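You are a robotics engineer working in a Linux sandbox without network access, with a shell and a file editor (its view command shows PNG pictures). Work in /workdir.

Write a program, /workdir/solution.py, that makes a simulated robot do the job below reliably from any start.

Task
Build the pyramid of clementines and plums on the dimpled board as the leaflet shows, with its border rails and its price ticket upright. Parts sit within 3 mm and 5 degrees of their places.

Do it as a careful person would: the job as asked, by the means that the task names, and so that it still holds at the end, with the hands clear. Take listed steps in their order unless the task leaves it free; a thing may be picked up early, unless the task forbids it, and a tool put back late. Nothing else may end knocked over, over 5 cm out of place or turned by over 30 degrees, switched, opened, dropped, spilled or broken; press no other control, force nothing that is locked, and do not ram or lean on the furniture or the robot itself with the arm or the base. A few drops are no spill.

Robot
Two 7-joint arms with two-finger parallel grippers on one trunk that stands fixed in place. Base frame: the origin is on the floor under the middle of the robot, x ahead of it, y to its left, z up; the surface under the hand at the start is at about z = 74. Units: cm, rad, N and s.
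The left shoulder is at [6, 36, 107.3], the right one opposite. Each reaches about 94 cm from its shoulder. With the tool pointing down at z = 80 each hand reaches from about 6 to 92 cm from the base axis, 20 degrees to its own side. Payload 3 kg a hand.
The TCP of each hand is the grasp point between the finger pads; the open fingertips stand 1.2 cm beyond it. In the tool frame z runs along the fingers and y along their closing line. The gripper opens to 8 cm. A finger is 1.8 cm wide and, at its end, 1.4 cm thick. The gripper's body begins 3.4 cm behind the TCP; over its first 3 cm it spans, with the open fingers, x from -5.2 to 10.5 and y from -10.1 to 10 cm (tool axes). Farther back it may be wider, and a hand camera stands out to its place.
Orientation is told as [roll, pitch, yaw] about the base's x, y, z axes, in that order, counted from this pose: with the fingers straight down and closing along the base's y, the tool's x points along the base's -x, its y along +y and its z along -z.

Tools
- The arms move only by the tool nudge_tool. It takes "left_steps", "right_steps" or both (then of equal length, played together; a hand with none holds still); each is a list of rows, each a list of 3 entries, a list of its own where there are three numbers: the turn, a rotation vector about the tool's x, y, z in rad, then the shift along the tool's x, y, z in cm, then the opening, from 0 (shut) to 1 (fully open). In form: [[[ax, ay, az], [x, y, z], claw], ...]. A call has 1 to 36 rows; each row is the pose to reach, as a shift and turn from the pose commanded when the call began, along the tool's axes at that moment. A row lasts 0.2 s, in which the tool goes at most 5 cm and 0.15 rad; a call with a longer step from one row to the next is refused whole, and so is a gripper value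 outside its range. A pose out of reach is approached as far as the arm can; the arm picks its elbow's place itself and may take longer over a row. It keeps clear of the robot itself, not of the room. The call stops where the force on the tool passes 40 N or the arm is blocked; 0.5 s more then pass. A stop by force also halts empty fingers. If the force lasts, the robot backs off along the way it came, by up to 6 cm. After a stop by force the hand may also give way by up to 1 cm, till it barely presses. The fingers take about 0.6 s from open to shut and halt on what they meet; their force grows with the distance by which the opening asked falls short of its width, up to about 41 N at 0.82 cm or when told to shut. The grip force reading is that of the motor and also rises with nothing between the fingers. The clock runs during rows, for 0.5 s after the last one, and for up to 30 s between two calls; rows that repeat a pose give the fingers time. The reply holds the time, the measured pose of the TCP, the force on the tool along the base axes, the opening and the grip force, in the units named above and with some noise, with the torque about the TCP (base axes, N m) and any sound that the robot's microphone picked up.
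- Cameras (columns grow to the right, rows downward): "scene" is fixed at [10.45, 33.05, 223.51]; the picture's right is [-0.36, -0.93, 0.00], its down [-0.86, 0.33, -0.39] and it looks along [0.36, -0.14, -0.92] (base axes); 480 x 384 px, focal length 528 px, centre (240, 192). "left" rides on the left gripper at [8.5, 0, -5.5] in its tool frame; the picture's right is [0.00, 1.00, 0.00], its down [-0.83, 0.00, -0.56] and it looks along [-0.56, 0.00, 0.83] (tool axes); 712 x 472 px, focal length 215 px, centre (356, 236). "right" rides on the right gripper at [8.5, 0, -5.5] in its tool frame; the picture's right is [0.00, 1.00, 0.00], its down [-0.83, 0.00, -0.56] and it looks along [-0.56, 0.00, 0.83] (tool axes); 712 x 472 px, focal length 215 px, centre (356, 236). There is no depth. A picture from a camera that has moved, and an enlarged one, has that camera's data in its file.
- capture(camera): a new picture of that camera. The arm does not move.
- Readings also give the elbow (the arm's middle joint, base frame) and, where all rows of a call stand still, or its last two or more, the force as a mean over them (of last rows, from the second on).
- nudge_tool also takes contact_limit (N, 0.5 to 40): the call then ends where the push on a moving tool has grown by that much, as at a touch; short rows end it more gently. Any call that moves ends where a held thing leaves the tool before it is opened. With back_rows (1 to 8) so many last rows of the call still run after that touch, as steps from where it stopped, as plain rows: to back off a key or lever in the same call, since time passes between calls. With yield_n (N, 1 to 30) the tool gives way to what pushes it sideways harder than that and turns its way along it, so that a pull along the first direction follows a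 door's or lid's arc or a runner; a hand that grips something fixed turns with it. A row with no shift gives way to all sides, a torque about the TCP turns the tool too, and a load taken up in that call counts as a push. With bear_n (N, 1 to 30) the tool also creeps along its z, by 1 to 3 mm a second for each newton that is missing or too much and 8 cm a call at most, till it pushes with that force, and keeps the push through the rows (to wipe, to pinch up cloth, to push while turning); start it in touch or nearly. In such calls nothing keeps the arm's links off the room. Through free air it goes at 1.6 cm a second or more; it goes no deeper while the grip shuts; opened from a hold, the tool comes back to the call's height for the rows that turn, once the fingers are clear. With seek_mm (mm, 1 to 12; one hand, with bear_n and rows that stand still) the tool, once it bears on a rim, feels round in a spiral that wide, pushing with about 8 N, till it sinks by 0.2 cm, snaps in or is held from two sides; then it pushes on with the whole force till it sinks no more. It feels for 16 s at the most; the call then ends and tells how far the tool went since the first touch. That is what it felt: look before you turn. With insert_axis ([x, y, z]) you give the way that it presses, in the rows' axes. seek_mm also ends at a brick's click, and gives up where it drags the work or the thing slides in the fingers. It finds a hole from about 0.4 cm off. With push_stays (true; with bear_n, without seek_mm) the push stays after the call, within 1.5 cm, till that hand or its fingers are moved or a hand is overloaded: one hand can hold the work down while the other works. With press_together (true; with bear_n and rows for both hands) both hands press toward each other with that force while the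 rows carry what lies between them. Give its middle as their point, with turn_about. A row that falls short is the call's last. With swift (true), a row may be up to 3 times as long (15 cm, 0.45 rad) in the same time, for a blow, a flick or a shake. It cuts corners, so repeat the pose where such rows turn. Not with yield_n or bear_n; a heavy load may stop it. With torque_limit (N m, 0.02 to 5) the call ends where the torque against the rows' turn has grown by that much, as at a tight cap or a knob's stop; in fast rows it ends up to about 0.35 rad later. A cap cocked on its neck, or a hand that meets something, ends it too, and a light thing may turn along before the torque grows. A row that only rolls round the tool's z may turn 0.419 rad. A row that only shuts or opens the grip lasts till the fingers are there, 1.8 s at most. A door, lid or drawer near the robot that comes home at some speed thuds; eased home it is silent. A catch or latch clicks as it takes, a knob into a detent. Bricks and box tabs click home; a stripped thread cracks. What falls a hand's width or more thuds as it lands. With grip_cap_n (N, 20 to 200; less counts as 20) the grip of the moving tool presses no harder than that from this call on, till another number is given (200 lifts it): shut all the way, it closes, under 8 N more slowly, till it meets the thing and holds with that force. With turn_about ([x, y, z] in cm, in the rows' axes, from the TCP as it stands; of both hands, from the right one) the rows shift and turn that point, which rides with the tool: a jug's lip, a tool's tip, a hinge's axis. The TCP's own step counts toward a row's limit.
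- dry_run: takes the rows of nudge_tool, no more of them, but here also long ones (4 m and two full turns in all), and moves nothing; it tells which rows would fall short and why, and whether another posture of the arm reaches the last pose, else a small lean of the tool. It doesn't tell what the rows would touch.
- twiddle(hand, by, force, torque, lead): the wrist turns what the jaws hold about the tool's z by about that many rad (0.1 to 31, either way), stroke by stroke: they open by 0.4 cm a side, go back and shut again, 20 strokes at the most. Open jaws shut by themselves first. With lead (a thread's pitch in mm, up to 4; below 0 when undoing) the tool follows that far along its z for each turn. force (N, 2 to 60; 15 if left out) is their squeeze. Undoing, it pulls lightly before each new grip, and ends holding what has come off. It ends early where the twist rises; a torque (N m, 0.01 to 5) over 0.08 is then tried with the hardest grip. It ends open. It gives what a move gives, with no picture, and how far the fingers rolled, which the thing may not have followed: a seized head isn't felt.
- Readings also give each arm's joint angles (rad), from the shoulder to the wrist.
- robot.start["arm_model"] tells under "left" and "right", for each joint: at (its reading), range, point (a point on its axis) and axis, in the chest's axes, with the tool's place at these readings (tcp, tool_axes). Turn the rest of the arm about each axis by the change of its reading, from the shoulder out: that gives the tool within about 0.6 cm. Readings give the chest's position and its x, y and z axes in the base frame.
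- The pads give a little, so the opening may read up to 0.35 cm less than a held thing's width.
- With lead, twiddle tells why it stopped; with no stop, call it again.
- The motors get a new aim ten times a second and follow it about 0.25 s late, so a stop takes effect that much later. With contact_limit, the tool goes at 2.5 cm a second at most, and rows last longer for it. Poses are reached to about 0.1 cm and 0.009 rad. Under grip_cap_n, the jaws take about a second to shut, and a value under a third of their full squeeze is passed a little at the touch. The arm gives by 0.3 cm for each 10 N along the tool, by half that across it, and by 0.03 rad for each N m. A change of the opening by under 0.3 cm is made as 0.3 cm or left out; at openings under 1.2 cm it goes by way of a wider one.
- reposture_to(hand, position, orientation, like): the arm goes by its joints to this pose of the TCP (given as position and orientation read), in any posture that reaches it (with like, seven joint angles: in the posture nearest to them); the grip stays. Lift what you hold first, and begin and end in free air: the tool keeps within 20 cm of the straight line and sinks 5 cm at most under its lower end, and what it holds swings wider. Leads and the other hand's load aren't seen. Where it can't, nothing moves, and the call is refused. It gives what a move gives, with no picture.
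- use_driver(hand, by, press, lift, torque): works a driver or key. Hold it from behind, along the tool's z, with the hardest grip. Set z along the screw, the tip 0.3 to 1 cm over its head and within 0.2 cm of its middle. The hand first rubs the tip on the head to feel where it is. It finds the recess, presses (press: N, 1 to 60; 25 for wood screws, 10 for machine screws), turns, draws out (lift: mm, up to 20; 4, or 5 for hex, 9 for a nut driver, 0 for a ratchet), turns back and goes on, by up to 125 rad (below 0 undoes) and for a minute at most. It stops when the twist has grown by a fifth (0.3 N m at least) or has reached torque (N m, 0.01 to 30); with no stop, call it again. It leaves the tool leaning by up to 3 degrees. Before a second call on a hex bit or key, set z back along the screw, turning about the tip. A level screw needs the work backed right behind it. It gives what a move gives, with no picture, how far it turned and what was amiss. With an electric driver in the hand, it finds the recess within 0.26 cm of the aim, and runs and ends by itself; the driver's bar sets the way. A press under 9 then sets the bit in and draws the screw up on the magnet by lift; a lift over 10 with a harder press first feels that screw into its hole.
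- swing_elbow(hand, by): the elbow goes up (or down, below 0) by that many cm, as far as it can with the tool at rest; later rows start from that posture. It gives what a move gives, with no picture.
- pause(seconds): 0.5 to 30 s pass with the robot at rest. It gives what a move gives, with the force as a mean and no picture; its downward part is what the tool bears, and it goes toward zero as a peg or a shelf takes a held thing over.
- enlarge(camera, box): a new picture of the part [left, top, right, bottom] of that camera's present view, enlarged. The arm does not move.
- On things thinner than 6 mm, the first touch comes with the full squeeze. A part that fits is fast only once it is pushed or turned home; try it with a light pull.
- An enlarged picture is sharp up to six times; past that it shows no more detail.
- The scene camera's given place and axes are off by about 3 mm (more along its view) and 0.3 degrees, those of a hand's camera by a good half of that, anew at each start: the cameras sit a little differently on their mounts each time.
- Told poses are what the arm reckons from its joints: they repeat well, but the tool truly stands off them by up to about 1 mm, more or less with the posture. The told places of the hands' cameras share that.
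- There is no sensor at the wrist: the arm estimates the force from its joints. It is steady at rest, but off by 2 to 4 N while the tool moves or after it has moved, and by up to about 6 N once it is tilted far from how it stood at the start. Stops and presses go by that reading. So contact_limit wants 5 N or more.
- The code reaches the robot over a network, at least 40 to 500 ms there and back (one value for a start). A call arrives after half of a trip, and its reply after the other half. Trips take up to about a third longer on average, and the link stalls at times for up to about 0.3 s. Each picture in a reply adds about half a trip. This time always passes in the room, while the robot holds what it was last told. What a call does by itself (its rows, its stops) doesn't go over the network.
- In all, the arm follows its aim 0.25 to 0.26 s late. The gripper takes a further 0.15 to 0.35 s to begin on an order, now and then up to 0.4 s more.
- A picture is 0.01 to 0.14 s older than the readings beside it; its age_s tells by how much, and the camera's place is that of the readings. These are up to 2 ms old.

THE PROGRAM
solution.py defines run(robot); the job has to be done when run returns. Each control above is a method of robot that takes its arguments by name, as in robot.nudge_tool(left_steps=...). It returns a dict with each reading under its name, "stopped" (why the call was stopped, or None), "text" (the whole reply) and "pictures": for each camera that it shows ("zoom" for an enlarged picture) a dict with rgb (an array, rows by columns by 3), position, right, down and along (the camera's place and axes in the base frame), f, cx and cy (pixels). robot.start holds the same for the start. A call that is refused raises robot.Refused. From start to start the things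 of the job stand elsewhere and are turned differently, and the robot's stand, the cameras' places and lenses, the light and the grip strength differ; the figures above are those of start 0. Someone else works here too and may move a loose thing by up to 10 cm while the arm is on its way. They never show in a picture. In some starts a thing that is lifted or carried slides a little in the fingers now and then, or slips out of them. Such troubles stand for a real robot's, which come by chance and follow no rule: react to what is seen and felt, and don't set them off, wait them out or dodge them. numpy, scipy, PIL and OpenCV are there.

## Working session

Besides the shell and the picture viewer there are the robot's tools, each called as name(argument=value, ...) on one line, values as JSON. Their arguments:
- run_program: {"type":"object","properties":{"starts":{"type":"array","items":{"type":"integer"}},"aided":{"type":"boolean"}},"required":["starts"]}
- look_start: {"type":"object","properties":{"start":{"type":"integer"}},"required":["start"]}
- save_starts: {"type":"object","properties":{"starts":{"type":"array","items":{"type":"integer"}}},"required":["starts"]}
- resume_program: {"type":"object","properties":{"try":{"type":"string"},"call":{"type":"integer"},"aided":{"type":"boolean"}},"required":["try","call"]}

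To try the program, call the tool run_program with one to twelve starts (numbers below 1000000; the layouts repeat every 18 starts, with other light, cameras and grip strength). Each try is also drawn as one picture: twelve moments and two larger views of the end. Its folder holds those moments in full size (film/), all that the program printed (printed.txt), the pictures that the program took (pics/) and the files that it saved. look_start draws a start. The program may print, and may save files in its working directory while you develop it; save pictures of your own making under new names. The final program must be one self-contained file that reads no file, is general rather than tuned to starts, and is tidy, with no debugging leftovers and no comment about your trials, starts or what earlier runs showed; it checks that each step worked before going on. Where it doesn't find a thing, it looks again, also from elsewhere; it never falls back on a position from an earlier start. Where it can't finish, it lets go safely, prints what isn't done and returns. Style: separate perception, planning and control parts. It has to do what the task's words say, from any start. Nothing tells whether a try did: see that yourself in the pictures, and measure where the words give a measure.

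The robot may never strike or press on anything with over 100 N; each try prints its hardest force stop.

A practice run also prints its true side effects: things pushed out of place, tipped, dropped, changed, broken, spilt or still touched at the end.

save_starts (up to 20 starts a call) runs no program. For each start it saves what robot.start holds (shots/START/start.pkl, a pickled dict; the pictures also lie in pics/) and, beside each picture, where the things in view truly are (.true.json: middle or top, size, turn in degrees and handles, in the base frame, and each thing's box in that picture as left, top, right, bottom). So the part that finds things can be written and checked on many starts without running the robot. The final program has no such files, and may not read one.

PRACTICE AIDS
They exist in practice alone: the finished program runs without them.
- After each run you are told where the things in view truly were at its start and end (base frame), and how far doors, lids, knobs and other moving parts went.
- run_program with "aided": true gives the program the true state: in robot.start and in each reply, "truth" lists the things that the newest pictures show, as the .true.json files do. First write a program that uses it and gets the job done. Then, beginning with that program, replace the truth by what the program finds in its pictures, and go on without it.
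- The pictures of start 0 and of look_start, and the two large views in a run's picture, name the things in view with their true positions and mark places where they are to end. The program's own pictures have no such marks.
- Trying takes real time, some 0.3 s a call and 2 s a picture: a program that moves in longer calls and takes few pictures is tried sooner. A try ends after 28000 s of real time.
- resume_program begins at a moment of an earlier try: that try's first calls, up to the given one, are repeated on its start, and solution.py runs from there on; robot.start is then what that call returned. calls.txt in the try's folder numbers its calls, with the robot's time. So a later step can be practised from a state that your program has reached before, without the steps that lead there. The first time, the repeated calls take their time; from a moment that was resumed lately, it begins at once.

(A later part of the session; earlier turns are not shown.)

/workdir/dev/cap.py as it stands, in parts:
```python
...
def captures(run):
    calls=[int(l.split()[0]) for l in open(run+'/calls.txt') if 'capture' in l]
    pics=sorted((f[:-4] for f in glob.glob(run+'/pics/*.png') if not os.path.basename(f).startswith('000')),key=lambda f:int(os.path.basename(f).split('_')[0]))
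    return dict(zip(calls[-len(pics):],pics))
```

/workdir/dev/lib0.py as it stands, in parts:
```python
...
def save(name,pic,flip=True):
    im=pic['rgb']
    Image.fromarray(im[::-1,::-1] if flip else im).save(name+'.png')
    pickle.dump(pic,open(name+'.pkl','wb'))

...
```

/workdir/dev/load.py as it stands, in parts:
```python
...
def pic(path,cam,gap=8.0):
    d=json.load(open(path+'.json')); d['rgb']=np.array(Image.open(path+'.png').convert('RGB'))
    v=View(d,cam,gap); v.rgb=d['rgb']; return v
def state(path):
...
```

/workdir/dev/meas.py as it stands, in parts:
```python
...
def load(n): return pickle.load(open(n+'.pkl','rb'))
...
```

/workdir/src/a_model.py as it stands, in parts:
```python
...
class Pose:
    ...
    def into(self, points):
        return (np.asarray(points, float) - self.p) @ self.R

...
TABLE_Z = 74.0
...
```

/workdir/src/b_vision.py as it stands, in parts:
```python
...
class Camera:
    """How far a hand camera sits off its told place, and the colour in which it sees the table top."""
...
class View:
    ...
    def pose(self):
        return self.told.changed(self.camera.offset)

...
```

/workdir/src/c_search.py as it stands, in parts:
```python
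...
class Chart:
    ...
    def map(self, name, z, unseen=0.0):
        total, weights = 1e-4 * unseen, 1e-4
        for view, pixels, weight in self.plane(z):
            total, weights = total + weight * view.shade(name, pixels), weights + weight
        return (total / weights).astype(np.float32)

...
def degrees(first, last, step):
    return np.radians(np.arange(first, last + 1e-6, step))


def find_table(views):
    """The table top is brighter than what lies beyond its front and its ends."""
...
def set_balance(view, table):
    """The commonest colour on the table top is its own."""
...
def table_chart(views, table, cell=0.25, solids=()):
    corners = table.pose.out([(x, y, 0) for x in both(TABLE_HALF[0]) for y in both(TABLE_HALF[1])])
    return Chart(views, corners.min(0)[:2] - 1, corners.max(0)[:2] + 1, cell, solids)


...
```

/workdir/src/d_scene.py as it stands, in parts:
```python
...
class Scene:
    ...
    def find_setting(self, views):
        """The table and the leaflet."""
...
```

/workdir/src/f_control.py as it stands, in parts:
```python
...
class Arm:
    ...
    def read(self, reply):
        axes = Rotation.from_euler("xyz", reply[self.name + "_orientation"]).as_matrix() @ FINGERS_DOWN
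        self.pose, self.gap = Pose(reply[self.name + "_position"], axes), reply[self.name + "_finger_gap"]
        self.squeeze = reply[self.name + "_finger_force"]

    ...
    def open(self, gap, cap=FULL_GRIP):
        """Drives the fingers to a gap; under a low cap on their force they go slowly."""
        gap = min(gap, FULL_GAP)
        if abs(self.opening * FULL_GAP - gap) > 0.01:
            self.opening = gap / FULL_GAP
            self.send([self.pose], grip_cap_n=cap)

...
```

```bash
cd /workdir && sed -n 271,540p src/g_task.py
```

```text
            arrived = arm.move([move.gate]) if arm.near(move.gate, 1.0, 0.1) else self.travel(arm, move.gate)
            if not self.still_holds(arm):
                return None
            if arrived:
                view = arm.look()
                seen = scene.track_held(thing, view) or thing.kind in FRUITS
                if not scene.track_board(view):
                    seen = False
                    self.search_board()
                    if not arm.load:
                        return None
        return None

    def lower(self, arm, move, place):
        """Lowers the part from the gate, and tells whether it has gone into its place."""
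        thing = arm.load
        arm.move([moved(move.gate, -0.3 * Z)])
        short = arm.creep(move.stance, speed=CREEP_SPEED / (1 if thing.kind in FRUITS else 2))
        if short > 0.15: note("  lowered", arm.pose.p - move.stance[:3])
        if not self.still_holds(arm) or short > 0.4:
            return False
        if thing.kind in FRUITS:
            return True
        view = arm.look()
        if not (self.scene.track_held(thing, view) and self.scene.track_board(view)):
            return False
        distance, angle = place.miss(self.scene.board, thing.pose)
        note("  seated", ((self.scene.board.pose @ place.pose).inv() @ thing.pose).p, np.degrees(angle))
        return distance < 0.6 and angle < np.radians(3)

    def let_go(self, arm, gap):
        arm.load.pose, arm.load.hold, arm.load = arm.pose @ arm.load.hold, None, None
        arm.open(gap)

    def steady(self, arm, ticket):
        """The ticket may tip over within the play of its slot.  Almost shut about its top, the fingers bring it upright
        and keep it so while they rise.  Returns the view from above it."""
        stance, gap = arm.stance, arm.gap
        for _ in range(3):
            arm.creep(stance)
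            arm.open(2 * ticket.width)
            arm.creep(drawn_back(stance, 2.2))
            arm.open(gap)
            arm.move([drawn_back(stance, APPROACH)])
            view = arm.look()
            self.scene.track_board(view)
            seen = self.scene.seen_at(ticket.place, [view], ticket)[0]
            note("  lean", np.degrees(seen.pose.tilt))
            if seen.pose.tilt < np.radians(3):
                break
        return view

    def put(self, arm, place):
        """Puts the held part in its place, and looks whether it stays there.  It may still be held if that fails."""
        scene, thing, first_hold = self.scene, arm.load, arm.load.hold
        for aside in AIMS[:2] if thing.kind in FRUITS else AIMS:
            move = self.line_up(arm, place.pose @ Pose((*aside, 0)))
            if not move or any(aside) and (first_hold.inv() @ thing.hold).tilt > 0.3:
                return False
            if self.lower(arm, move, place):
                break
            if not arm.load:
                return False
            arm.move([moved(arm.stance, Z * (move.gate[2] - arm.pose.p[2]))])
            if not self.still_holds(arm):
                return False
        else:
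            return False
        self.let_go(arm, move.gap)
        scene.seat(thing, place)
        if thing.kind == "ticket":
            view = self.steady(arm, thing)
        else:
            arm.move([drawn_back(arm.stance, APPROACH)])
            view = arm.look()
            scene.track_board(view)
        if not scene.sits(place, [view], thing):
            scene.forget(thing)
        return thing in scene.things

    def set_down(self, arm, poses):
        """Puts the held part down at the first of the poses that can be reached; failing that, right below the hand."""
        thing = arm.load
        for pose in poses:
            move = plan_put(self.scene.space(), arm.side, thing, thing.hold, pose, preference(arm.stance))
            if move and self.travel(arm, move.gate):
                goal = move.stance
                break
            if not self.still_holds(arm):
                return
        else:
            goal = moved(arm.stance, Z * (TABLE_Z + FINGER_TIP - arm.pose.p[2]))
        arm.creep(goal)
        if self.still_holds(arm):
            self.let_go(arm, thing.width + 1.0)
            arm.move([drawn_back(arm.stance, APPROACH)])

    def free_spots(self, thing):
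        """Poses for a part at the spots that rails were taken from and that are still free, the roomiest first."""
        def room(spot):
            return min(Thing(thing.kind, spot, thing.roll).gap_to(other) for other in self.scene.things if other is not thing)

        spots = [Pose(spot.p + Z * FRUIT_R * (thing.kind in FRUITS), spot.R) for spot in self.vacated]
        return sorted((spot for spot in spots if room(spot) > 0.7), key=room, reverse=True)

    # ---- building ------------------------------------------------------------------------------------

    def make_room(self):
        """The hand is too wide to work close to the leaflet, so the board is drawn a little away from it by its
        nearest rail.  A part that it would hem in is moved first.  Tells whether anything had to be done."""
        scene = self.scene
        pull = plan_pull(scene.table, scene.leaflet, scene.board, scene.empty(PLACES), LONGEST_PULL - self.pulled)
        handles = [rail for rail in scene.placed() if rail.kind in RAILS and (rail.pose.p - scene.board.pose.p) @ unit(pull) > 7]
        if not handles:
            return False
        note("pull", pull)
        after = Thing("board", scene.board.pose.shifted(pull))

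        def hemmed_in(thing):
            return thing.gap_to(after) < min(0.6 if thing.kind in FRUITS else 2.2, thing.gap_to(scene.board) - 0.3)

        for thing in filter(hemmed_in, scene.loose()):
            spots = [spot for spot in self.free_spots(thing) if not hemmed_in(Thing(thing.kind, spot, thing.roll))]
            if spots:
                choice = self.choose([thing], spots[0])
                if choice and self.take(choice[1], thing, spots[0], choice[2]):
                    self.set_down(choice[1], spots)
                return True
        self.draw_board(handles[0], pull)
        return True

    def draw_board(self, rail, pull):
        scene = self.scene
        choice = self.choose([rail], rail.pose)
        if not choice:
            return
        _, arm, move = choice
        move = self.seize(arm, rail, move, lambda _: plan_take(scene.space(rail), arm.side, rail, rail.pose, self.bias(arm)))
        if move:
            shift = (self.drag(arm, move, moved(arm.stance, pull)).out(rail.pose.p) - rail.pose.p) * [1, 1, 0]
            self.pulled += norm(shift)
            scene.move_board(scene.board.pose.shifted(shift))
        if not scene.track_board(arm.look()):
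            self.search_board()

    def swivel(self, ticket, holder):
        """Gets the ticket's holder a little way off the wall.  Tells whether there was a way to try that."""
        def plan(arm):
            return plan_swivel(self.scene.space(ticket, holder), arm.side, ticket, holder, self.bias(arm))

        arm = self.arms[int(ticket.pose.p[1] < 0)]
        move = plan(arm)
        if not move:
            return False
        move = self.seize(arm, ticket, move, lambda _: plan(arm))
        if move:
            self.swivelled = True
            self.drag(arm, move, move.end)
            end = arm.pose @ move.hold
            yaw = ticket.pose.yaw + wrap(end.yaw - ticket.pose.yaw, np.pi)
            carry(ticket, [holder], Pose.level(*end.p[:2], ticket.pose.p[2], yaw))
            self.finds(arm, ticket)
        return True

    def slide(self, plank, target):
        """Draws a flat ticket or a rail to where it can be taken.  Tells whether there was a way to try that."""
        scene, arm = self.scene, self.arms[int(plank.pose.p[1] < 0)]
        view = self.view_of(plank.pose.p + 3 * X, 18)
        on_tray = functools.partial(tray_share, view, things=scene.things)
        plan = plan_slide if plank.flat else functools.partial(plan_sweep, target=target)
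        move = plan(scene.space(plank), arm.side, plank, on_tray, self.bias(arm))
        if not move or not self.enter(arm, move):
            return False
        note(" slide", move.stance, move.end - move.stance)
        if arm.creep(moved(move.stance, -Z * 2 * SKIM), speed=CREEP_SPEED / 2) > 0.2:
            arm.wipe(move.end - move.stance)
        arm.move([moved(arm.stance, Z * APPROACH)])
        scene.forget(plank)
        scene.last_seen, self.failed = arm.pose.p, []
        return True

    def free_ticket(self, ticket, target, choice):
        """Moves a ticket that is hard to take where it is.  Tells whether that was tried."""
        hard = not choice or choice[2].cost > 6
        if ticket.flat:
            return (hard or ticket.pose.tilt > 0.1 or len(self.failed) > 1) and self.slide(ticket, target)
        return hard and not self.swivelled and any(self.swivel(ticket, holder) for holder in self.scene.holders_of(ticket))

    def next_place(self):
        """The nearest empty place of the first step that is not complete."""
        for step in STEPS:
            if self.scene.empty(step):
                return min(self.scene.empty(step), key=lambda place: self.scene.board.pose.out(place.pose.p)[0])
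        return None

    def fill(self, place):
        """Brings a part to a place.  One that has come to lie on the board is taken before any other.
        Parts that seem out of the hands' reach are looked for anew; a rail that still does so is moved."""
        scene, target = self.scene, self.scene.board.pose @ place.pose
        things = scene.loose(place.kind)
        if not things:
            raise Unable("no %s was found" % place.kind)
        choice = self.choose([thing for thing in things if scene.on_board(thing)], target) or self.choose(things, target)
        if place.kind == "ticket" and self.free_ticket(things[0], target, choice):
            return False
        if not choice:
            if not (place.kind in RAILS and self.setbacks > 1 and any(self.slide(rail, target) for rail in things)):
                for thing in things:
                    scene.forget(thing)
            return False
        thing, arm, move = choice
        if not self.take(arm, thing, target, move):
            return False
        origin, arm = thing.pose, self.stand_up(arm)
        if arm.load and not thing.roll and self.put(arm, place):
            return True
        if arm.load:
            self.failed.append(move.stance)
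            self.set_down(arm, [origin] + self.free_spots(thing))
            self.inspect()
        return False

    def build(self):
        scene = self.scene
        for _ in range(MOST_ROUNDS):
            checkpoint(self)
            place = self.next_place()
            if scene.missing() > self.given_up_on or place and not scene.loose(place.kind):
                self.search()
                place = self.next_place()
            if not place:
                self.inspect()
                if not self.next_place():
                    return
            elif self.setbacks < 5 and self.make_room() or not self.fill(place):
                self.setbacks += 1
                if self.setbacks > MOST_SETBACKS:
                    raise Unable("the %s could not be put in its place" % place.kind)
            else:
                self.setbacks, self.failed = 0, []
        raise Unable("parts keep leaving their places")

    def finish(self):
        """Lets go of anything that is still held, and takes the hands away."""
        for arm in self.arms:
            if arm.load:
                self.set_down(arm, self.free_spots(arm.load))
            if self.scene.leaflet and self.park(arm):
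                arm.open(FULL_GAP)


def run(robot):
    job = Job(robot)
    try:
        if not restore(job):
            job.survey()
        job.build()
        print("The pyramid is built.")
    except (Unable, robot.Refused) as reason:
        left = ", ".join(place.kind for place in job.scene.empty(PLACES))
        print("Not finished: %s.  Still to be placed: %s." % (reason, left))
    finally:
        job.finish()
```

```bash
cd /workdir && cat dev/load.py dev/cap.py dev/show.py dev/t_set.py dev/build.py dev/hooks.py dev/final.py; ls shots | head -100 | tr '\n' ' '
```

```text
import pickle,glob,numpy as np
np.set_printoptions(precision=2,suppress=True,linewidth=200)
src=''.join(open(f).read() for f in sorted(glob.glob('/workdir/src/*.py')))
def note(*a): print(*a)
exec(compile(src,'solution','exec'),globals())
from PIL import Image
_View=View
def View(d,cam,gap): return _View(d,cam,told_pose(d)@CAMERA_MOUNT.inv(),gap)
def survey(i):
    D=pickle.load(open(glob.glob(f'/workdir/runs/*_start{i}/survey.pkl')[0],'rb'))
    cams={'L':Camera(),'R':Camera()}
    V={k:View(D[k],cams[k[0]],8.0) for k in D}
    for k in V: V[k].rgb=D[k]['rgb']
    T={(t['name'],tuple(t['centre'])):t for k in D for t in D[k]['truth']}
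    import json
    for c in ['scene','left','right']:
        for t in json.load(open(f'/workdir/shots/{i}/pics/000_{c}.true.json'))['things']: T[(t['name'],tuple(t['centre']))]=t
    return V,cams,list(T.values())
def draw(view,things,scale=2,box=None,reach=0.2):
    im=cv2.resize(view.rgb,None,fx=scale,fy=scale,interpolation=cv2.INTER_CUBIC)
    for t in things:
        s=Sighting(t,view,things,reach)
        if not s.count: continue
        px=view.project(s.points);m=s.misses(Pose(),view.pose)
        for p,w,e in zip(px,s.weights,m):
            c=(0,255,0) if w>.5 and abs(e)<.9 else (255,0,0)
            q=np.round((p+.5)*scale-.5).astype(int); im[q[1]:q[1]+1+(scale>1),q[0]:q[0]+1+(scale>1)]=c
    return im[::-1,::-1]
import json
def pic(path,cam,gap=8.0):
    d=json.load(open(path+'.json')); d['rgb']=np.array(Image.open(path+'.png').convert('RGB'))
    v=View(d,cam,gap); v.rgb=d['rgb']; return v
def state(path):
    d=pickle.load(open(path,'rb')); s=Scene(); s.table=Thing("table",Pose(*d["table"]))
    for k,p,R,pl in d["things"]:
        t=Thing(k,Pose(p,R)); t.place=None if pl is None else PLACES[pl]; s.things.append(t)
    for t,r in zip(s.things,d.get("rolls",[])): t.roll=r
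    s.last_seen=d.get("last")
    s.leaflet=[t for t in s.things if t.kind=="leaflet"][0]; s.board=[t for t in s.things if t.kind=="board"][0]
    cams={}
    for n,(o,b) in zip(('left','right'),d['cams']):
        cams[n]=Camera(); cams[n].offset,cams[n].balance=o,b
    return s,cams
def look(run,n):
    import sys; sys.path.insert(0,'/workdir/dev')
    from cap import captures
    run='/workdir/runs/'+run; f=open(run+'/looks.pkl','rb')
    while True:
        d=pickle.load(f)
        if d['n']>=n: break
    pickle.dump(d,open('/tmp/_s.pkl','wb')); s,cams=state('/tmp/_s.pkl')
    for t,h in zip(s.things,d['holds']): t.hold=h and Pose(*h)
    return s,pic(captures(run)[d['n']],cams[d['arm']],d['gap'])
def looks(run):
    f=open('/workdir/runs/'+run+'/looks.pkl','rb')
    while True:
        try: yield pickle.load(f)
        except EOFError: return
import glob,os
def captures(run):
    calls=[int(l.split()[0]) for l in open(run+'/calls.txt') if 'capture' in l]
    pics=sorted((f[:-4] for f in glob.glob(run+'/pics/*.png') if not os.path.basename(f).startswith('000')),key=lambda f:int(os.path.basename(f).split('_')[0]))
    return dict(zip(calls[-len(pics):],pics))
import sys; sys.path.insert(0,'/workdir/dev')
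from cap import captures
from PIL import Image, ImageDraw
run=sys.argv[1]; C=captures('/workdir/runs/'+run)
ims=[]
for n in sys.argv[2:]:
    k=min(C,key=lambda c:abs(c-int(n))); im=Image.open(C[k]+'.png').convert('RGB').rotate(180); ImageDraw.Draw(im).text((5,5),str(k),fill=(255,255,0)); ims.append(im)
cols=min(len(ims),2); W=Image.new('RGB',(712*cols,472*((len(ims)+1)//2)))
for i,im in enumerate(ims): W.paste(im,(712*(i%2),472*(i//2)))
W.save('/tmp/a.png')
exec(open('/workdir/dev/load.py').read())
import sys,re,os; sys.path.insert(0,'/workdir/dev')
from cap import captures
from multiprocessing import Pool
def one(run):
    log=open(run+'/log.txt').read() if os.path.exists(run+'/log.txt') else ''
    m=re.search(r'survey \[(.*?)\] \[(.*?)\]',log)
    if not m and 'were not found' not in log: return
    C=captures(run); cams={'left':Camera(),'right':Camera()}
    V=[pic(p,cams['left' if 'left' in p else 'right']) for n,p in sorted(C.items())[:2]]
    global fit
    sup=[]; _fit=fit
    def f(t,*a,**k):
        r=_fit(t,*a,**k); sup.append(round(r[0],2)); return r
    fit=f
    s=Scene(); ok=s.find_setting(V); fit=_fit
    ref=[np.array(x.split(),float) for x in m.groups()] if m else [np.zeros(3)]*2
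    return os.path.basename(run),ok,ok and (s.table.pose.p-ref[0])[:2],ok and (s.leaflet.pose.p-ref[1])[:2],sup[0],sorted(set(sup[1:]))[::-1][:5]
for r in Pool(4).map(one,sorted(glob.glob('/workdir/runs/'+(sys.argv[1] if len(sys.argv)>1 else '0')+'*'))):
    if r: print(*r)
import glob,sys
src=''.join(open(f).read() for f in sorted(glob.glob('/workdir/src/*.py')))+open('/workdir/dev/hooks.py').read()
for a in sys.argv[1:]:
    src+= '\nRESTORE=%r\n'%open(a,'rb').read() if a.endswith('.pkl') else '\n'+open(a).read()
compile(src,'s','exec'); open('/workdir/solution.py','w').write(src)


# ---- development hooks ----
import pickle as _pk, os as _os
np.set_printoptions(precision=2, suppress=True, linewidth=250)
_S = {"t": 0.0, "n": 0}
RESTORE = None
def note(*a):
    print("[%d %.0f]" % (_S["n"], _S["t"]), *[round(float(x), 2) if isinstance(x, (float, np.floating)) else x for x in a])
def show(m):
    return "%s yaw %d lean %s gap %.1f hold %s cost %.2f" % (m.stance[:3], np.degrees(m.stance[3]), np.degrees(m.stance[4:]).round(), m.gap, m.hold.p, m.cost)
def trace(arm, reply, goal):
    _S["t"] = reply["t"]
    extra = [l for l in reply["text"].split("\n") if any(w in l for w in ("reach", "ound", "heard"))]
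    if reply["stopped"] or extra:
        note("   !", arm.name, (reply["stopped"] or "").replace("the force on the tool ", "").split("hand): ")[-1][:60], [e[:160] for e in extra], "off", arm.pose.p - goal.p, "F", reply[arm.name+"_contact_force"], "gap", arm.gap)
_M = {1: [], -1: []}
def mounts(arm, view):
    m = CAMERA_MOUNT.inv() @ arm.pose.inv() @ view.told
    _M[arm.side].append([*(arm.pose.inv() @ view.told).p, *np.degrees(rotation_vector(m.R))])
def checkpoint(job):
    T = job.scene.things
    d = dict(table=(job.scene.table.pose.p, job.scene.table.pose.R), cams=[(a.camera.offset, a.camera.balance) for a in job.arms],
             things=[(t.kind, t.pose.p, t.pose.R, PLACES.index(t.place) if t.place else None) for t in T], n=_S["n"], t=_S["t"],
             rolls=[t.roll for t in T], vac=[(v.p, v.R) for v in job.vacated], pulled=job.pulled, last=job.scene.last_seen)
    _pk.dump(d, open("state_%03d.pkl" % _S["n"], "wb"))
    note("== placed", len(job.scene.placed()), "setbacks", job.setbacks, "missing", job.scene.missing())
def restore(job):
    if not RESTORE:
        return False
    d = _pk.loads(RESTORE); s = job.scene
    _S["n"] = d["n"]
    s.table = Thing("table", Pose(*d["table"])); s.things = []
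    for k, p, R, pl in d["things"]:
        t = Thing(k, Pose(p, R)); t.place = None if pl is None else PLACES[pl]; s.things.append(t)
    for t, r in zip(s.things, d.get("rolls", [])): t.roll = r
    s.leaflet = [t for t in s.things if t.kind == "leaflet"][0]; s.board = [t for t in s.things if t.kind == "board"][0]
    job.vacated = [Pose(*v) for v in d.get("vac", [])]; job.pulled = d.get("pulled", 0); s.last_seen = d.get("last")
    for a, (o, b) in zip(job.arms, d["cams"]):
        a.camera.offset, a.camera.balance = o, b
        a.opening = a.gap / 8
    return True
class _Counted:
    def __init__(s, r): s.r = r; s.start = r.start; s.Refused = r.Refused
    def __getattr__(s, k):
        f = getattr(s.r, k)
        def g(**kw):
            _S["n"] += 1
            return f(**kw)
        return g
_run = run
def run(robot):
    import sys
    out = sys.stdout; sys.stdout = open("log.txt", "w", buffering=1)
    try:
        _run(_Counted(robot))
        for k in _M:
            if _M[k]: print("mount", np.median(_M[k], 0), np.std(_M[k], 0))
    finally:
        sys.stdout.close(); sys.stdout = out
        L = open("log.txt").read().split("\n")
        print("\n".join([l[:90] for l in L if any(w in l for w in ("lost", "no route"))][:3] + [l[:100] for l in L if l.startswith(("Not", "The"))]))

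    print("SUMMARY", _S["n"], "calls", round(_S["t"]), "s")
_look, _init = Arm.look, Job.__init__
_J = []
def _job_init(self, robot):
    _init(self, robot); _J.append(self)
def _dump_look(arm):
    view = _look(arm); s = _J[-1].scene
    if s.board:
        d = dict(table=(s.table.pose.p, s.table.pose.R), cams=[(a.camera.offset, a.camera.balance) for a in _J[-1].arms], n=_S["n"], arm=arm.name, gap=arm.gap,
                 things=[(t.kind, t.pose.p, t.pose.R, PLACES.index(t.place) if t.place else None) for t in s.things],
                 rolls=[t.roll for t in s.things], last=s.last_seen, holds=[t.hold and (t.hold.p, t.hold.R) for t in s.things])
        with open("looks.pkl", "ab") as f: _pk.dump(d, f)
    return view
Arm.look, Job.__init__ = _dump_look, _job_init
"""src/ without the development hooks -> solution.py"""
import glob,re,ast,sys,collections
src=''.join(open(f).read() for f in sorted(glob.glob('/workdir/src/*.py')))
out=[]
for l in src.split('\n'):
    s=l.strip()
    if re.match(r'(if .*: )?note\(',s) or s.startswith(('trace(self','checkpoint(')): continue
    if s in ('known = len(self.things)','change = self.board.pose.inv() @ pose','change = (view.tool @ thing.hold).inv() @ thing.pose'): continue
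    out.append(l)
src='\n'.join(out)
a='        if not restore(job):\n            job.survey()\n'; assert a in src
src=src.replace(a,'        job.survey()\n')
assert not re.search(r'\b(note|show|restore|checkpoint)\(',src)
tree=ast.parse(src)
loads=collections.Counter([n.id for n in ast.walk(tree) if isinstance(n,ast.Name) and isinstance(n.ctx,ast.Load)]+[n.attr for n in ast.walk(tree) if isinstance(n,ast.Attribute) and isinstance(n.ctx,ast.Load)])
defs=[n.name for n in ast.walk(tree) if isinstance(n,(ast.FunctionDef,ast.ClassDef))]
defs+=[n.id for t in tree.body if isinstance(t,ast.Assign) for n in ast.walk(t) if isinstance(n,ast.Name) and isinstance(n.ctx,ast.Store)]
defs+=[n.attr for n in ast.walk(tree) if isinstance(n,ast.Attribute) and isinstance(n.ctx,ast.Store)]
defs+=[(a.asname or a.name) for t in tree.body if isinstance(t,(ast.Import,ast.ImportFrom)) for a in t.names]
print('unused:',sorted({d for d in defs if not loads[d] and not d.startswith('__')}))
import builtins
glob_names=set(defs)|set(dir(builtins))
for f in ast.walk(tree):
    if isinstance(f,ast.FunctionDef):
        st={n.id for n in ast.walk(f) if isinstance(n,ast.Name) and isinstance(n.ctx,ast.Store)}|{n.arg for n in ast.walk(f) if isinstance(n,ast.arg)}
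        ld={n.id for n in ast.walk(f) if isinstance(n,ast.Name) and isinstance(n.ctx,ast.Load)}
        u=st-ld-{'_','self'}
        if u: print('unused local',f.name,u)
for top in tree.body:
    for f in ([top] if isinstance(top,ast.FunctionDef) else top.body if isinstance(top,ast.ClassDef) else []):
        if isinstance(f,ast.FunctionDef):
            st={n.id for n in ast.walk(f) if isinstance(n,ast.Name) and isinstance(n.ctx,ast.Store)}|{n.arg for n in ast.walk(f) if isinstance(n,ast.arg)}|{n.name for n in ast.walk(f) if isinstance(n,(ast.FunctionDef,ast.ExceptHandler))}
            u={n.id for n in ast.walk(f) if isinstance(n,ast.Name) and isinstance(n.ctx,ast.Load)}-st-glob_names
            if u: print('UNDEFINED',f.name,u)
L=src.split('\n'); print(len(L),'lines; over 130:',[(i+1,len(l)) for i,l in enumerate(L) if len(l)>130])
compile(src,'s','exec'); open('/workdir/solution.py','w').write(src)
0 1 10 11 12 13 14 15 16 17 2 200 201 202 203 204 205 206 207 208 209 210 211 212 213 214 215 216 217 218 219 220 221 222 223 224 225 226 227 228 229 230 231 232 233 234 235 236 237 238 239 240 241 242 243 244 245 246 247 248 249 250 251 252 253 254 255 256 257 258 259 3 4 5 6 7 8 9 
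```

```bash
cd /workdir && python3 -c "
from PIL import Image
import glob
fs=['002_left','005_right','007_left','010_right','012_left','015_right']
im=Image.new('RGB',(712*2,472*3))
for i,f in enumerate(fs):
    im.paste(Image.open('runs/063_start347/pics/%s.png'%f),(712*(i%2),472*(i//2)))
im.save('/tmp/a.png')
"
```

```text
(no output)
```

View /tmp/a.png

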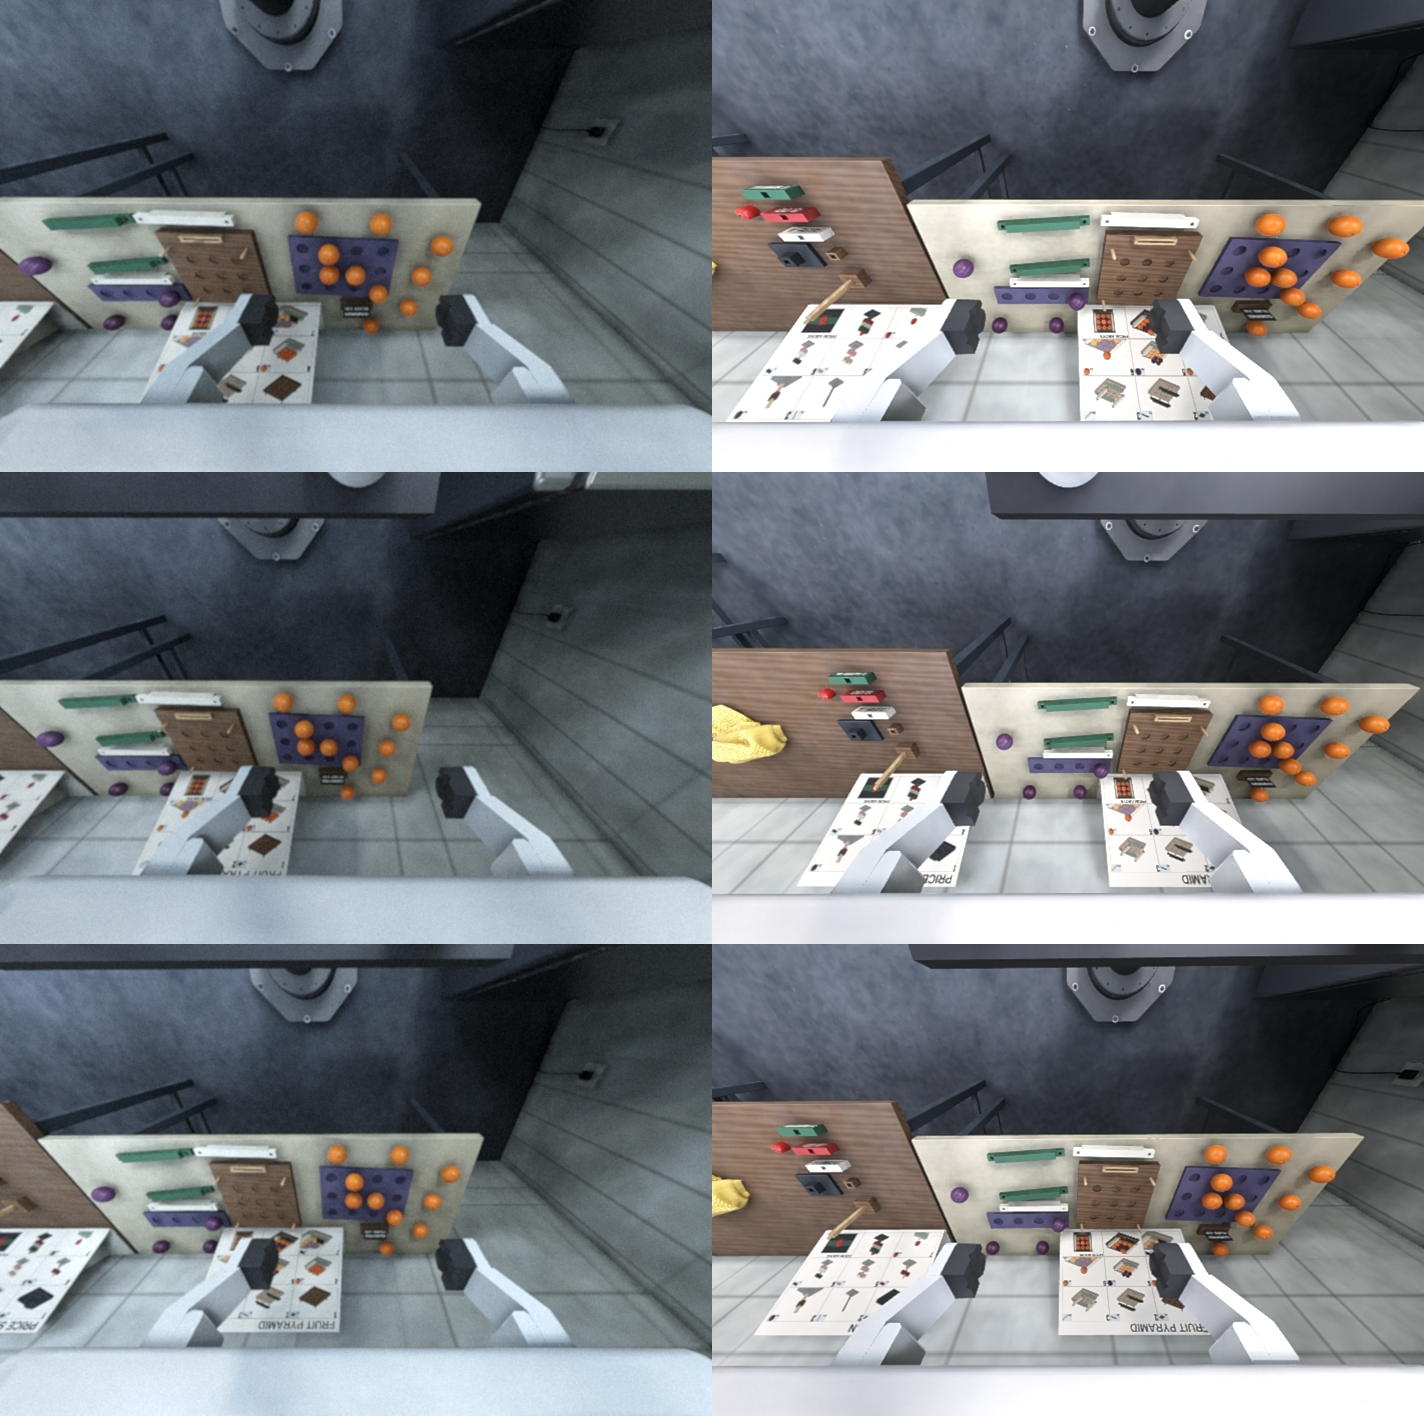

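```bash
cd /workdir && cat > dev/t_347.py <<'E'
exec(open('/workdir/dev/load.py').read())
import sys; sys.path.insert(0,'/workdir/dev')
from cap import captures
run='/workdir/runs/'+(sys.argv[1] if len(sys.argv)>1 else '063_start347')
C=captures(run); cams={'left':Camera(),'right':Camera()}
V=[pic(p,cams['left' if 'left' in p else 'right']) for n,p in sorted(C.items())[:6]]
_fit=fit
def fit(t,*a,**k):
    p0=t.pose.p.copy()
    r=_fit(t,*a,**k); print('  ',t.kind,p0,t.pose.p,round(np.degrees(t.pose.yaw),1),round(r[0],2),r[1]); return r
s=Scene()
for n in (2,4,6):
    print(n, s.find_setting(V[:n]), [c.balance for c in cams.values()])
E
python3 dev/t_347.py; python3 - <<'E'
import json,glob
for f in ['/workdir/shots/5/pics/000_scene.true.json']:
    for t in json.load(open(f))['things']: print(t['name'],t.get('centre'),t.get('turn'))
E
```

```text
   table [74. -3. 74.] [74.85 -3.3  74.  ] 0.2 0.75 843
   leaflet [ 97.17 -18.89  74.  ] [ 96.27 -18.1   74.  ] 0.2 0.25 174
   leaflet [ 97.16 -16.89  74.  ] [ 96.28 -16.59  74.  ] 0.2 0.22 167
   leaflet [ 97.16 -14.89  74.  ] [ 97.32 -15.17  74.  ] 0.2 0.14 156
   leaflet [ 97.15 -12.89  74.  ] [ 96.34 -13.32  74.  ] 0.2 0.27 150
   leaflet [ 97.14 -10.89  74.  ] [ 97.25 -11.25  74.  ] 0.2 0.08 134
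   leaflet [97.13 -8.89 74.  ] [97.25 -8.31 74.  ] 0.2 0.17 123
   leaflet [97.13 -6.89 74.  ] [97.22 -5.99 74.  ] 0.2 0.34 122
   leaflet [97.12 -4.89 74.  ] [97.2  -5.99 74.  ] 0.2 0.34 122
   leaflet [97.11 -2.89 74.  ] [97.21 -3.47 74.  ] 0.2 0.39 124
   leaflet [97.1  -0.89 74.  ] [97.21 -0.84 74.  ] 0.2 0.11 122
   leaflet [97.1   1.11 74.  ] [97.19  0.88 74.  ] 0.2 0.14 122
   leaflet [97.09  3.11 74.  ] [97.19  3.65 74.  ] 0.2 0.11 122
   leaflet [97.08  5.11 74.  ] [97.21  5.47 74.  ] 0.2 0.15 122
   leaflet [97.07  7.11 74.  ] [97.19  6.77 74.  ] 0.2 0.22 122
   leaflet [97.07  9.11 74.  ] [97.16  9.37 74.  ] 0.2 0.18 126
   leaflet [97.17 -9.39 74.  ] [96.26 -9.04 74.  ] 0.2 0.16 126
   leaflet [97.16 -7.39 74.  ] [97.23 -7.58 74.  ] 0.2 0.24 123
   leaflet [97.16 -5.39 74.  ] [97.21 -5.99 74.  ] 0.2 0.34 122
   leaflet [97.15 -3.39 74.  ] [97.22 -3.48 74.  ] 0.2 0.39 123
   leaflet [97.14 -1.39 74.  ] [97.21 -0.85 74.  ] 0.2 0.12 122
   leaflet [97.13  0.61 74.  ] [97.19  0.87 74.  ] 0.2 0.14 122
   leaflet [97.13  2.61 74.  ] [97.2   1.98 74.  ] 0.2 0.13 122
   leaflet [97.12  4.61 74.  ] [97.2  4.7 74. ] 0.2 0.12 122
   leaflet [97.11  6.61 74.  ] [97.18  6.76 74.  ] 0.2 0.22 122
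   leaflet [97.1   8.61 74.  ] [97.17  8.48 74.  ] 0.2 0.19 122
   leaflet [97.1  10.61 74.  ] [97.28 10.4  74.  ] 0.2 0.18 133
   leaflet [97.09 12.61 74.  ] [97.06 13.19 74.  ] 0.2 0.19 149
   leaflet [97.08 14.61 74.  ] [98.7  14.35 74.  ] 0.2 0.46 149
   leaflet [97.07 16.61 74.  ] [96.95 16.79 74.  ] 0.2 0.15 168
   leaflet [97.07 18.61 74.  ] [97.18 19.45 74.  ] 0.2 0.22 177
2 False [array([0.96, 1.  , 0.96], dtype=float32), array([1.02, 1.  , 0.94], dtype=float32)]
   table [74. -3. 74.] [74.84 -3.28 74.  ] 0.2 0.76 1747
   leaflet [ 97.17 -18.87  74.  ] [ 97.3  -18.66  74.  ] 0.2 0.17 338
   leaflet [ 97.16 -16.87  74.  ] [ 96.86 -16.66  74.  ] 0.2 0.2 318
   leaflet [ 97.15 -14.87  74.  ] [ 97.63 -14.65  74.  ] 0.2 0.21 298
   leaflet [ 97.15 -12.87  74.  ] [ 96.15 -13.41  74.  ] 0.2 0.25 299
   leaflet [ 97.14 -10.87  74.  ] [ 97.26 -11.42  74.  ] 0.2 0.09 273
   leaflet [97.13 -8.87 74.  ] [97.25 -8.81 74.  ] 0.2 0.16 254
   leaflet [97.12 -6.87 74.  ] [97.25 -7.16 74.  ] 0.2 0.25 247
   leaflet [97.12 -4.87 74.  ] [97.2  -5.99 74.  ] 0.2 0.2 244
   leaflet [97.11 -2.87 74.  ] [96.05 -3.53 74.  ] 0.2 0.3 240
   leaflet [97.1  -0.87 74.  ] [97.2  -0.56 74.  ] 0.2 0.14 240
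   leaflet [97.09  1.13 74.  ] [97.18  0.88 74.  ] 0.2 0.11 240
   leaflet [97.09  3.13 74.  ] [97.2   3.65 74.  ] 0.2 0.09 240
   leaflet [97.08  5.13 74.  ] [97.18  5.53 74.  ] 0.2 0.12 243
   leaflet [97.07  7.13 74.  ] [97.19  6.75 74.  ] 0.2 0.16 245
   leaflet [97.06  9.13 74.  ] [97.18  9.32 74.  ] 0.2 0.15 256
   leaflet [ 97.17 -15.87  74.  ] [ 97.22 -15.99  74.  ] 0.2 0.18 308
   leaflet [ 97.16 -13.87  74.  ] [ 96.08 -13.44  74.  ] 0.2 0.25 299
   leaflet [ 97.15 -11.87  74.  ] [ 97.32 -11.46  74.  ] 0.2 0.09 273
   leaflet [97.15 -9.87 74.  ] [97.27 -9.33 74.  ] 0.2 0.17 255
   leaflet [97.14 -7.87 74.  ] [97.31 -7.57 74.  ] 0.2 0.28 248
   leaflet [97.13 -5.87 74.  ] [97.21 -5.99 74.  ] 0.2 0.2 244
   leaflet [97.12 -3.87 74.  ] [97.21 -3.48 74.  ] 0.2 0.23 240
   leaflet [97.12 -1.87 74.  ] [97.23 -2.1  74.  ] 0.2 0.22 241
   leaflet [97.11  0.13 74.  ] [97.21 -0.55 74.  ] 0.2 0.14 240
   leaflet [97.1   2.13 74.  ] [97.18  2.17 74.  ] 0.2 0.12 241
   leaflet [97.09  4.13 74.  ] [97.2  4.  74. ] 0.2 0.08 240
   leaflet [97.09  6.13 74.  ] [97.19  6.5  74.  ] 0.2 0.15 244
   leaflet [97.08  8.13 74.  ] [97.17  7.94 74.  ] 0.2 0.18 249
   leaflet [97.07 10.13 74.  ] [97.2   9.86 74.  ] 0.2 0.15 261
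   leaflet [97.06 12.13 74.  ] [97.18 12.51 74.  ] 0.2 0.11 285
4 False [array([0.96, 1.  , 0.96], dtype=float32), array([1.02, 1.  , 0.94], dtype=float32)]
   table [74. -3. 74.] [74.91 -3.35 74.  ] 0.1 0.74 2662
   leaflet [ 97.33 -18.39  74.  ] [ 97.45 -18.58  74.  ] 0.1 0.21 551
   leaflet [ 97.32 -16.39  74.  ] [ 97.42 -16.24  74.  ] 0.1 0.18 522
   leaflet [ 97.32 -14.39  74.  ] [ 97.34 -14.35  74.  ] 0.1 0.23 483
   leaflet [ 97.32 -12.39  74.  ] [ 97.42 -12.81  74.  ] 0.1 0.15 467
   leaflet [ 97.31 -10.39  74.  ] [ 97.37 -10.42  74.  ] 0.1 0.11 448
   leaflet [97.31 -8.39 74.  ] [97.37 -7.55 74.  ] 0.1 0.27 425
   leaflet [97.31 -6.39 74.  ] [97.31 -6.   74.  ] 0.1 0.2 416
   leaflet [97.3  -4.39 74.  ] [97.32 -4.52 74.  ] 0.1 0.26 410
   leaflet [97.3  -2.39 74.  ] [97.34 -2.08 74.  ] 0.1 0.19 407
   leaflet [97.3  -0.39 74.  ] [97.34 -0.51 74.  ] 0.1 0.15 406
   leaflet [97.29  1.61 74.  ] [97.28  1.98 74.  ] 0.1 0.12 409
   leaflet [97.29  3.61 74.  ] [97.26  3.67 74.  ] 0.1 0.1 413
   leaflet [97.29  5.61 74.  ] [97.25  5.73 74.  ] 0.1 0.14 418
   leaflet [97.28  7.61 74.  ] [97.2   7.91 74.  ] 0.1 0.17 430
   leaflet [97.28  9.61 74.  ] [97.15  9.46 74.  ] 0.1 0.13 442
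   leaflet [97.33 -8.89 74.  ] [97.35 -9.25 74.  ] 0.1 0.17 435
   leaflet [97.32 -6.89 74.  ] [97.37 -7.2  74.  ] 0.1 0.26 422
   leaflet [97.32 -4.89 74.  ] [97.34 -4.8  74.  ] 0.1 0.26 411
   leaflet [97.32 -2.89 74.  ] [97.33 -3.46 74.  ] 0.1 0.21 410
   leaflet [97.31 -0.89 74.  ] [97.34 -0.51 74.  ] 0.1 0.15 406
   leaflet [97.31  1.11 74.  ] [97.29  0.89 74.  ] 0.1 0.13 407
   leaflet [97.31  3.11 74.  ] [97.26  3.67 74.  ] 0.1 0.1 413
   leaflet [97.3   5.11 74.  ] [97.24  5.53 74.  ] 0.1 0.14 416
   leaflet [97.3   7.11 74.  ] [97.21  6.92 74.  ] 0.1 0.14 426
   leaflet [97.3   9.11 74.  ] [97.08  8.96 74.  ] 0.1 0.14 437
   leaflet [97.29 11.11 74.  ] [98.7  11.32 74.  ] 0.1 0.21 451
   leaflet [97.29 13.11 74.  ] [97.1  13.23 74.  ] 0.1 0.19 485
   leaflet [97.29 15.11 74.  ] [97.04 15.02 74.  ] 0.1 0.16 518
   leaflet [97.28 17.11 74.  ] [96.93 16.78 74.  ] 0.1 0.12 542
   leaflet [97.28 19.11 74.  ] [97.29 19.44 74.  ] 0.1 0.14 571
6 False [array([0.96, 1.  , 0.96], dtype=float32), array([1.02, 1.  , 0.94], dtype=float32)]
dimpled display board [69.5, -8.2, 76.7] None
green border rail [54.5, -33.6, 75.4] None
green border rail [67.7, -32.9, 75.4] None
white border rail [53.3, -10.1, 75.4] None
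white border rail [72.4, -33.0, 75.4] None
clementine [60.4, 48.7, 76.4] None
clementine [83.6, 43.9, 76.4] None
clementine [62.6, 21.3, 77.1] None
clementine [54.3, 33.6, 76.4] None
clementine [70.6, 45.5, 76.4] None
clementine [69.6, 27.8, 77.1] None
clementine [69.2, 21.0, 77.1] None
clementine [54.0, 16.9, 76.4] None
clementine [76.7, 34.3, 77.1] None
clementine [92.8, 32.9, 76.4] None
plum [79.1, -25.5, 77.1] None
```

```bash
cd /workdir && cat > /tmp/t.py <<'E'
exec(open('/workdir/dev/load.py').read())
import os
rows={}
for f in sorted(glob.glob('/workdir/runs/*/state_*.pkl')):
    run=f.split('/')[-2]
    if run in rows: continue
    try: s,c=state(f)
    except Exception as e: continue
    rows[run]=s.table.pose.into(s.leaflet.pose.p)[:2], np.degrees(s.table.pose.yaw), s.table.pose.p
by={}
for r,v in rows.items(): by.setdefault(int(r.split('start')[1])%18,[]).append(v)
for k in sorted(by): 
    a=np.array([v[0] for v in by[k]]); print(k,len(a),np.median(a,0),a.std(0), np.round([v[1] for v in by[k]][-5:]), np.array([v[2][:2] for v in by[k]]).min(0), np.array([v[2][:2] for v in by[k]]).max(0))
import sys; sys.path.insert(0,'/workdir/dev')
from cap import captures
run='/workdir/runs/063_start347'
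C=captures(run); cams={'left':Camera(),'right':Camera()}
V=[pic(p,cams['left' if 'left' in p else 'right']) for n,p in sorted(C.items())[:6]]
t=find_table(V[:2]); [set_balance(v,t) for v in V[:2]]
ch=table_chart(V[:2],t,0.25)
im=np.concatenate([ch.map(n,TABLE_Z)[::-1,::-1] for n in ('white','table')]+[(ch.map('light',TABLE_Z)[::-1,::-1]+1.5)/2],0)
Image.fromarray(np.uint8(np.clip(im,0,1)*255)).resize((im.shape[1]*2,im.shape[0]*2)).save('/tmp/a.png')
E
python3 /tmp/t.py
```

```text
0 7 [9.39 0.06] [0.01 0.63] [-0. -0. -0.  0. -0.] [69.73  5.77] [69.89  7.13]
1 4 [8.49 4.95] [0.09 3.28] [-0.  0. -0.  0.] [69.71 15.86] [69.92 16.02]
2 8 [9.42 0.07] [0.02 0.15] [ 0.  0. -0. -0. -0.] [59.81 10.73] [59.89 11.08]
3 5 [9.38 0.03] [0.07 0.08] [-0.  0. -0. -0.  0.] [69.78  5.83] [69.93  6.09]
4 3 [ 9.37 -0.02] [0.   0.11] [ 0. -0. -0.] [69.85  5.85] [69.92  6.13]
5 4 [ 9.37 -0.15] [0.04 0.1 ] [-0.  0. -0. -0.] [74.83 -4.12] [74.98 -3.77]
6 3 [ 9.85 -0.13] [0.03 0.06] [ 0.  0. -0.] [59.88 11.12] [59.98 11.18]
7 3 [ 9.38 -0.08] [0.01 0.06] [-0.  0.  0.] [54.8   1.01] [54.97  1.13]
8 4 [9.9  2.99] [0.02 0.05] [ 0. -0. -0.  0.] [64.81 -3.94] [64.94 -3.83]
9 6 [ 9.46 -0.02] [0.05 0.05] [ 0.  0. -0.  0.  0.] [59.84 10.77] [59.91 11.07]
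10 3 [9.34 0.14] [0.02 0.06] [-0.  0. -0.] [59.66  5.84] [59.89  5.93]
11 2 [9.36 0.23] [0.02 0.01] [ 0. -0.] [59.9   0.78] [59.93  0.82]
12 6 [ 9.37 -0.01] [0.05 0.08] [0. 0. 0. 0. 0.] [59.78 10.82] [59.93 11.05]
13 4 [ 9.4  -0.01] [0.03 0.11] [ 0.  0.  0. -0.] [59.76 10.78] [59.92 11.03]
14 2 [ 9.47 -0.06] [0.01 0.01] [-0. -0.] [59.79 10.96] [59.84 11.  ]
15 3 [9.43 0.01] [0.01 0.07] [0. 0. 0.] [54.79 10.9 ] [54.84 11.19]
16 5 [ 9.36 -0.1 ] [0.01 0.03] [-0. -0. -0. -0. -0.] [64.75  1.02] [64.75  1.19]
17 3 [9.41 0.13] [0.02 0.11] [-0.  0.  0.] [49.73  0.74] [49.78  0.96]
```

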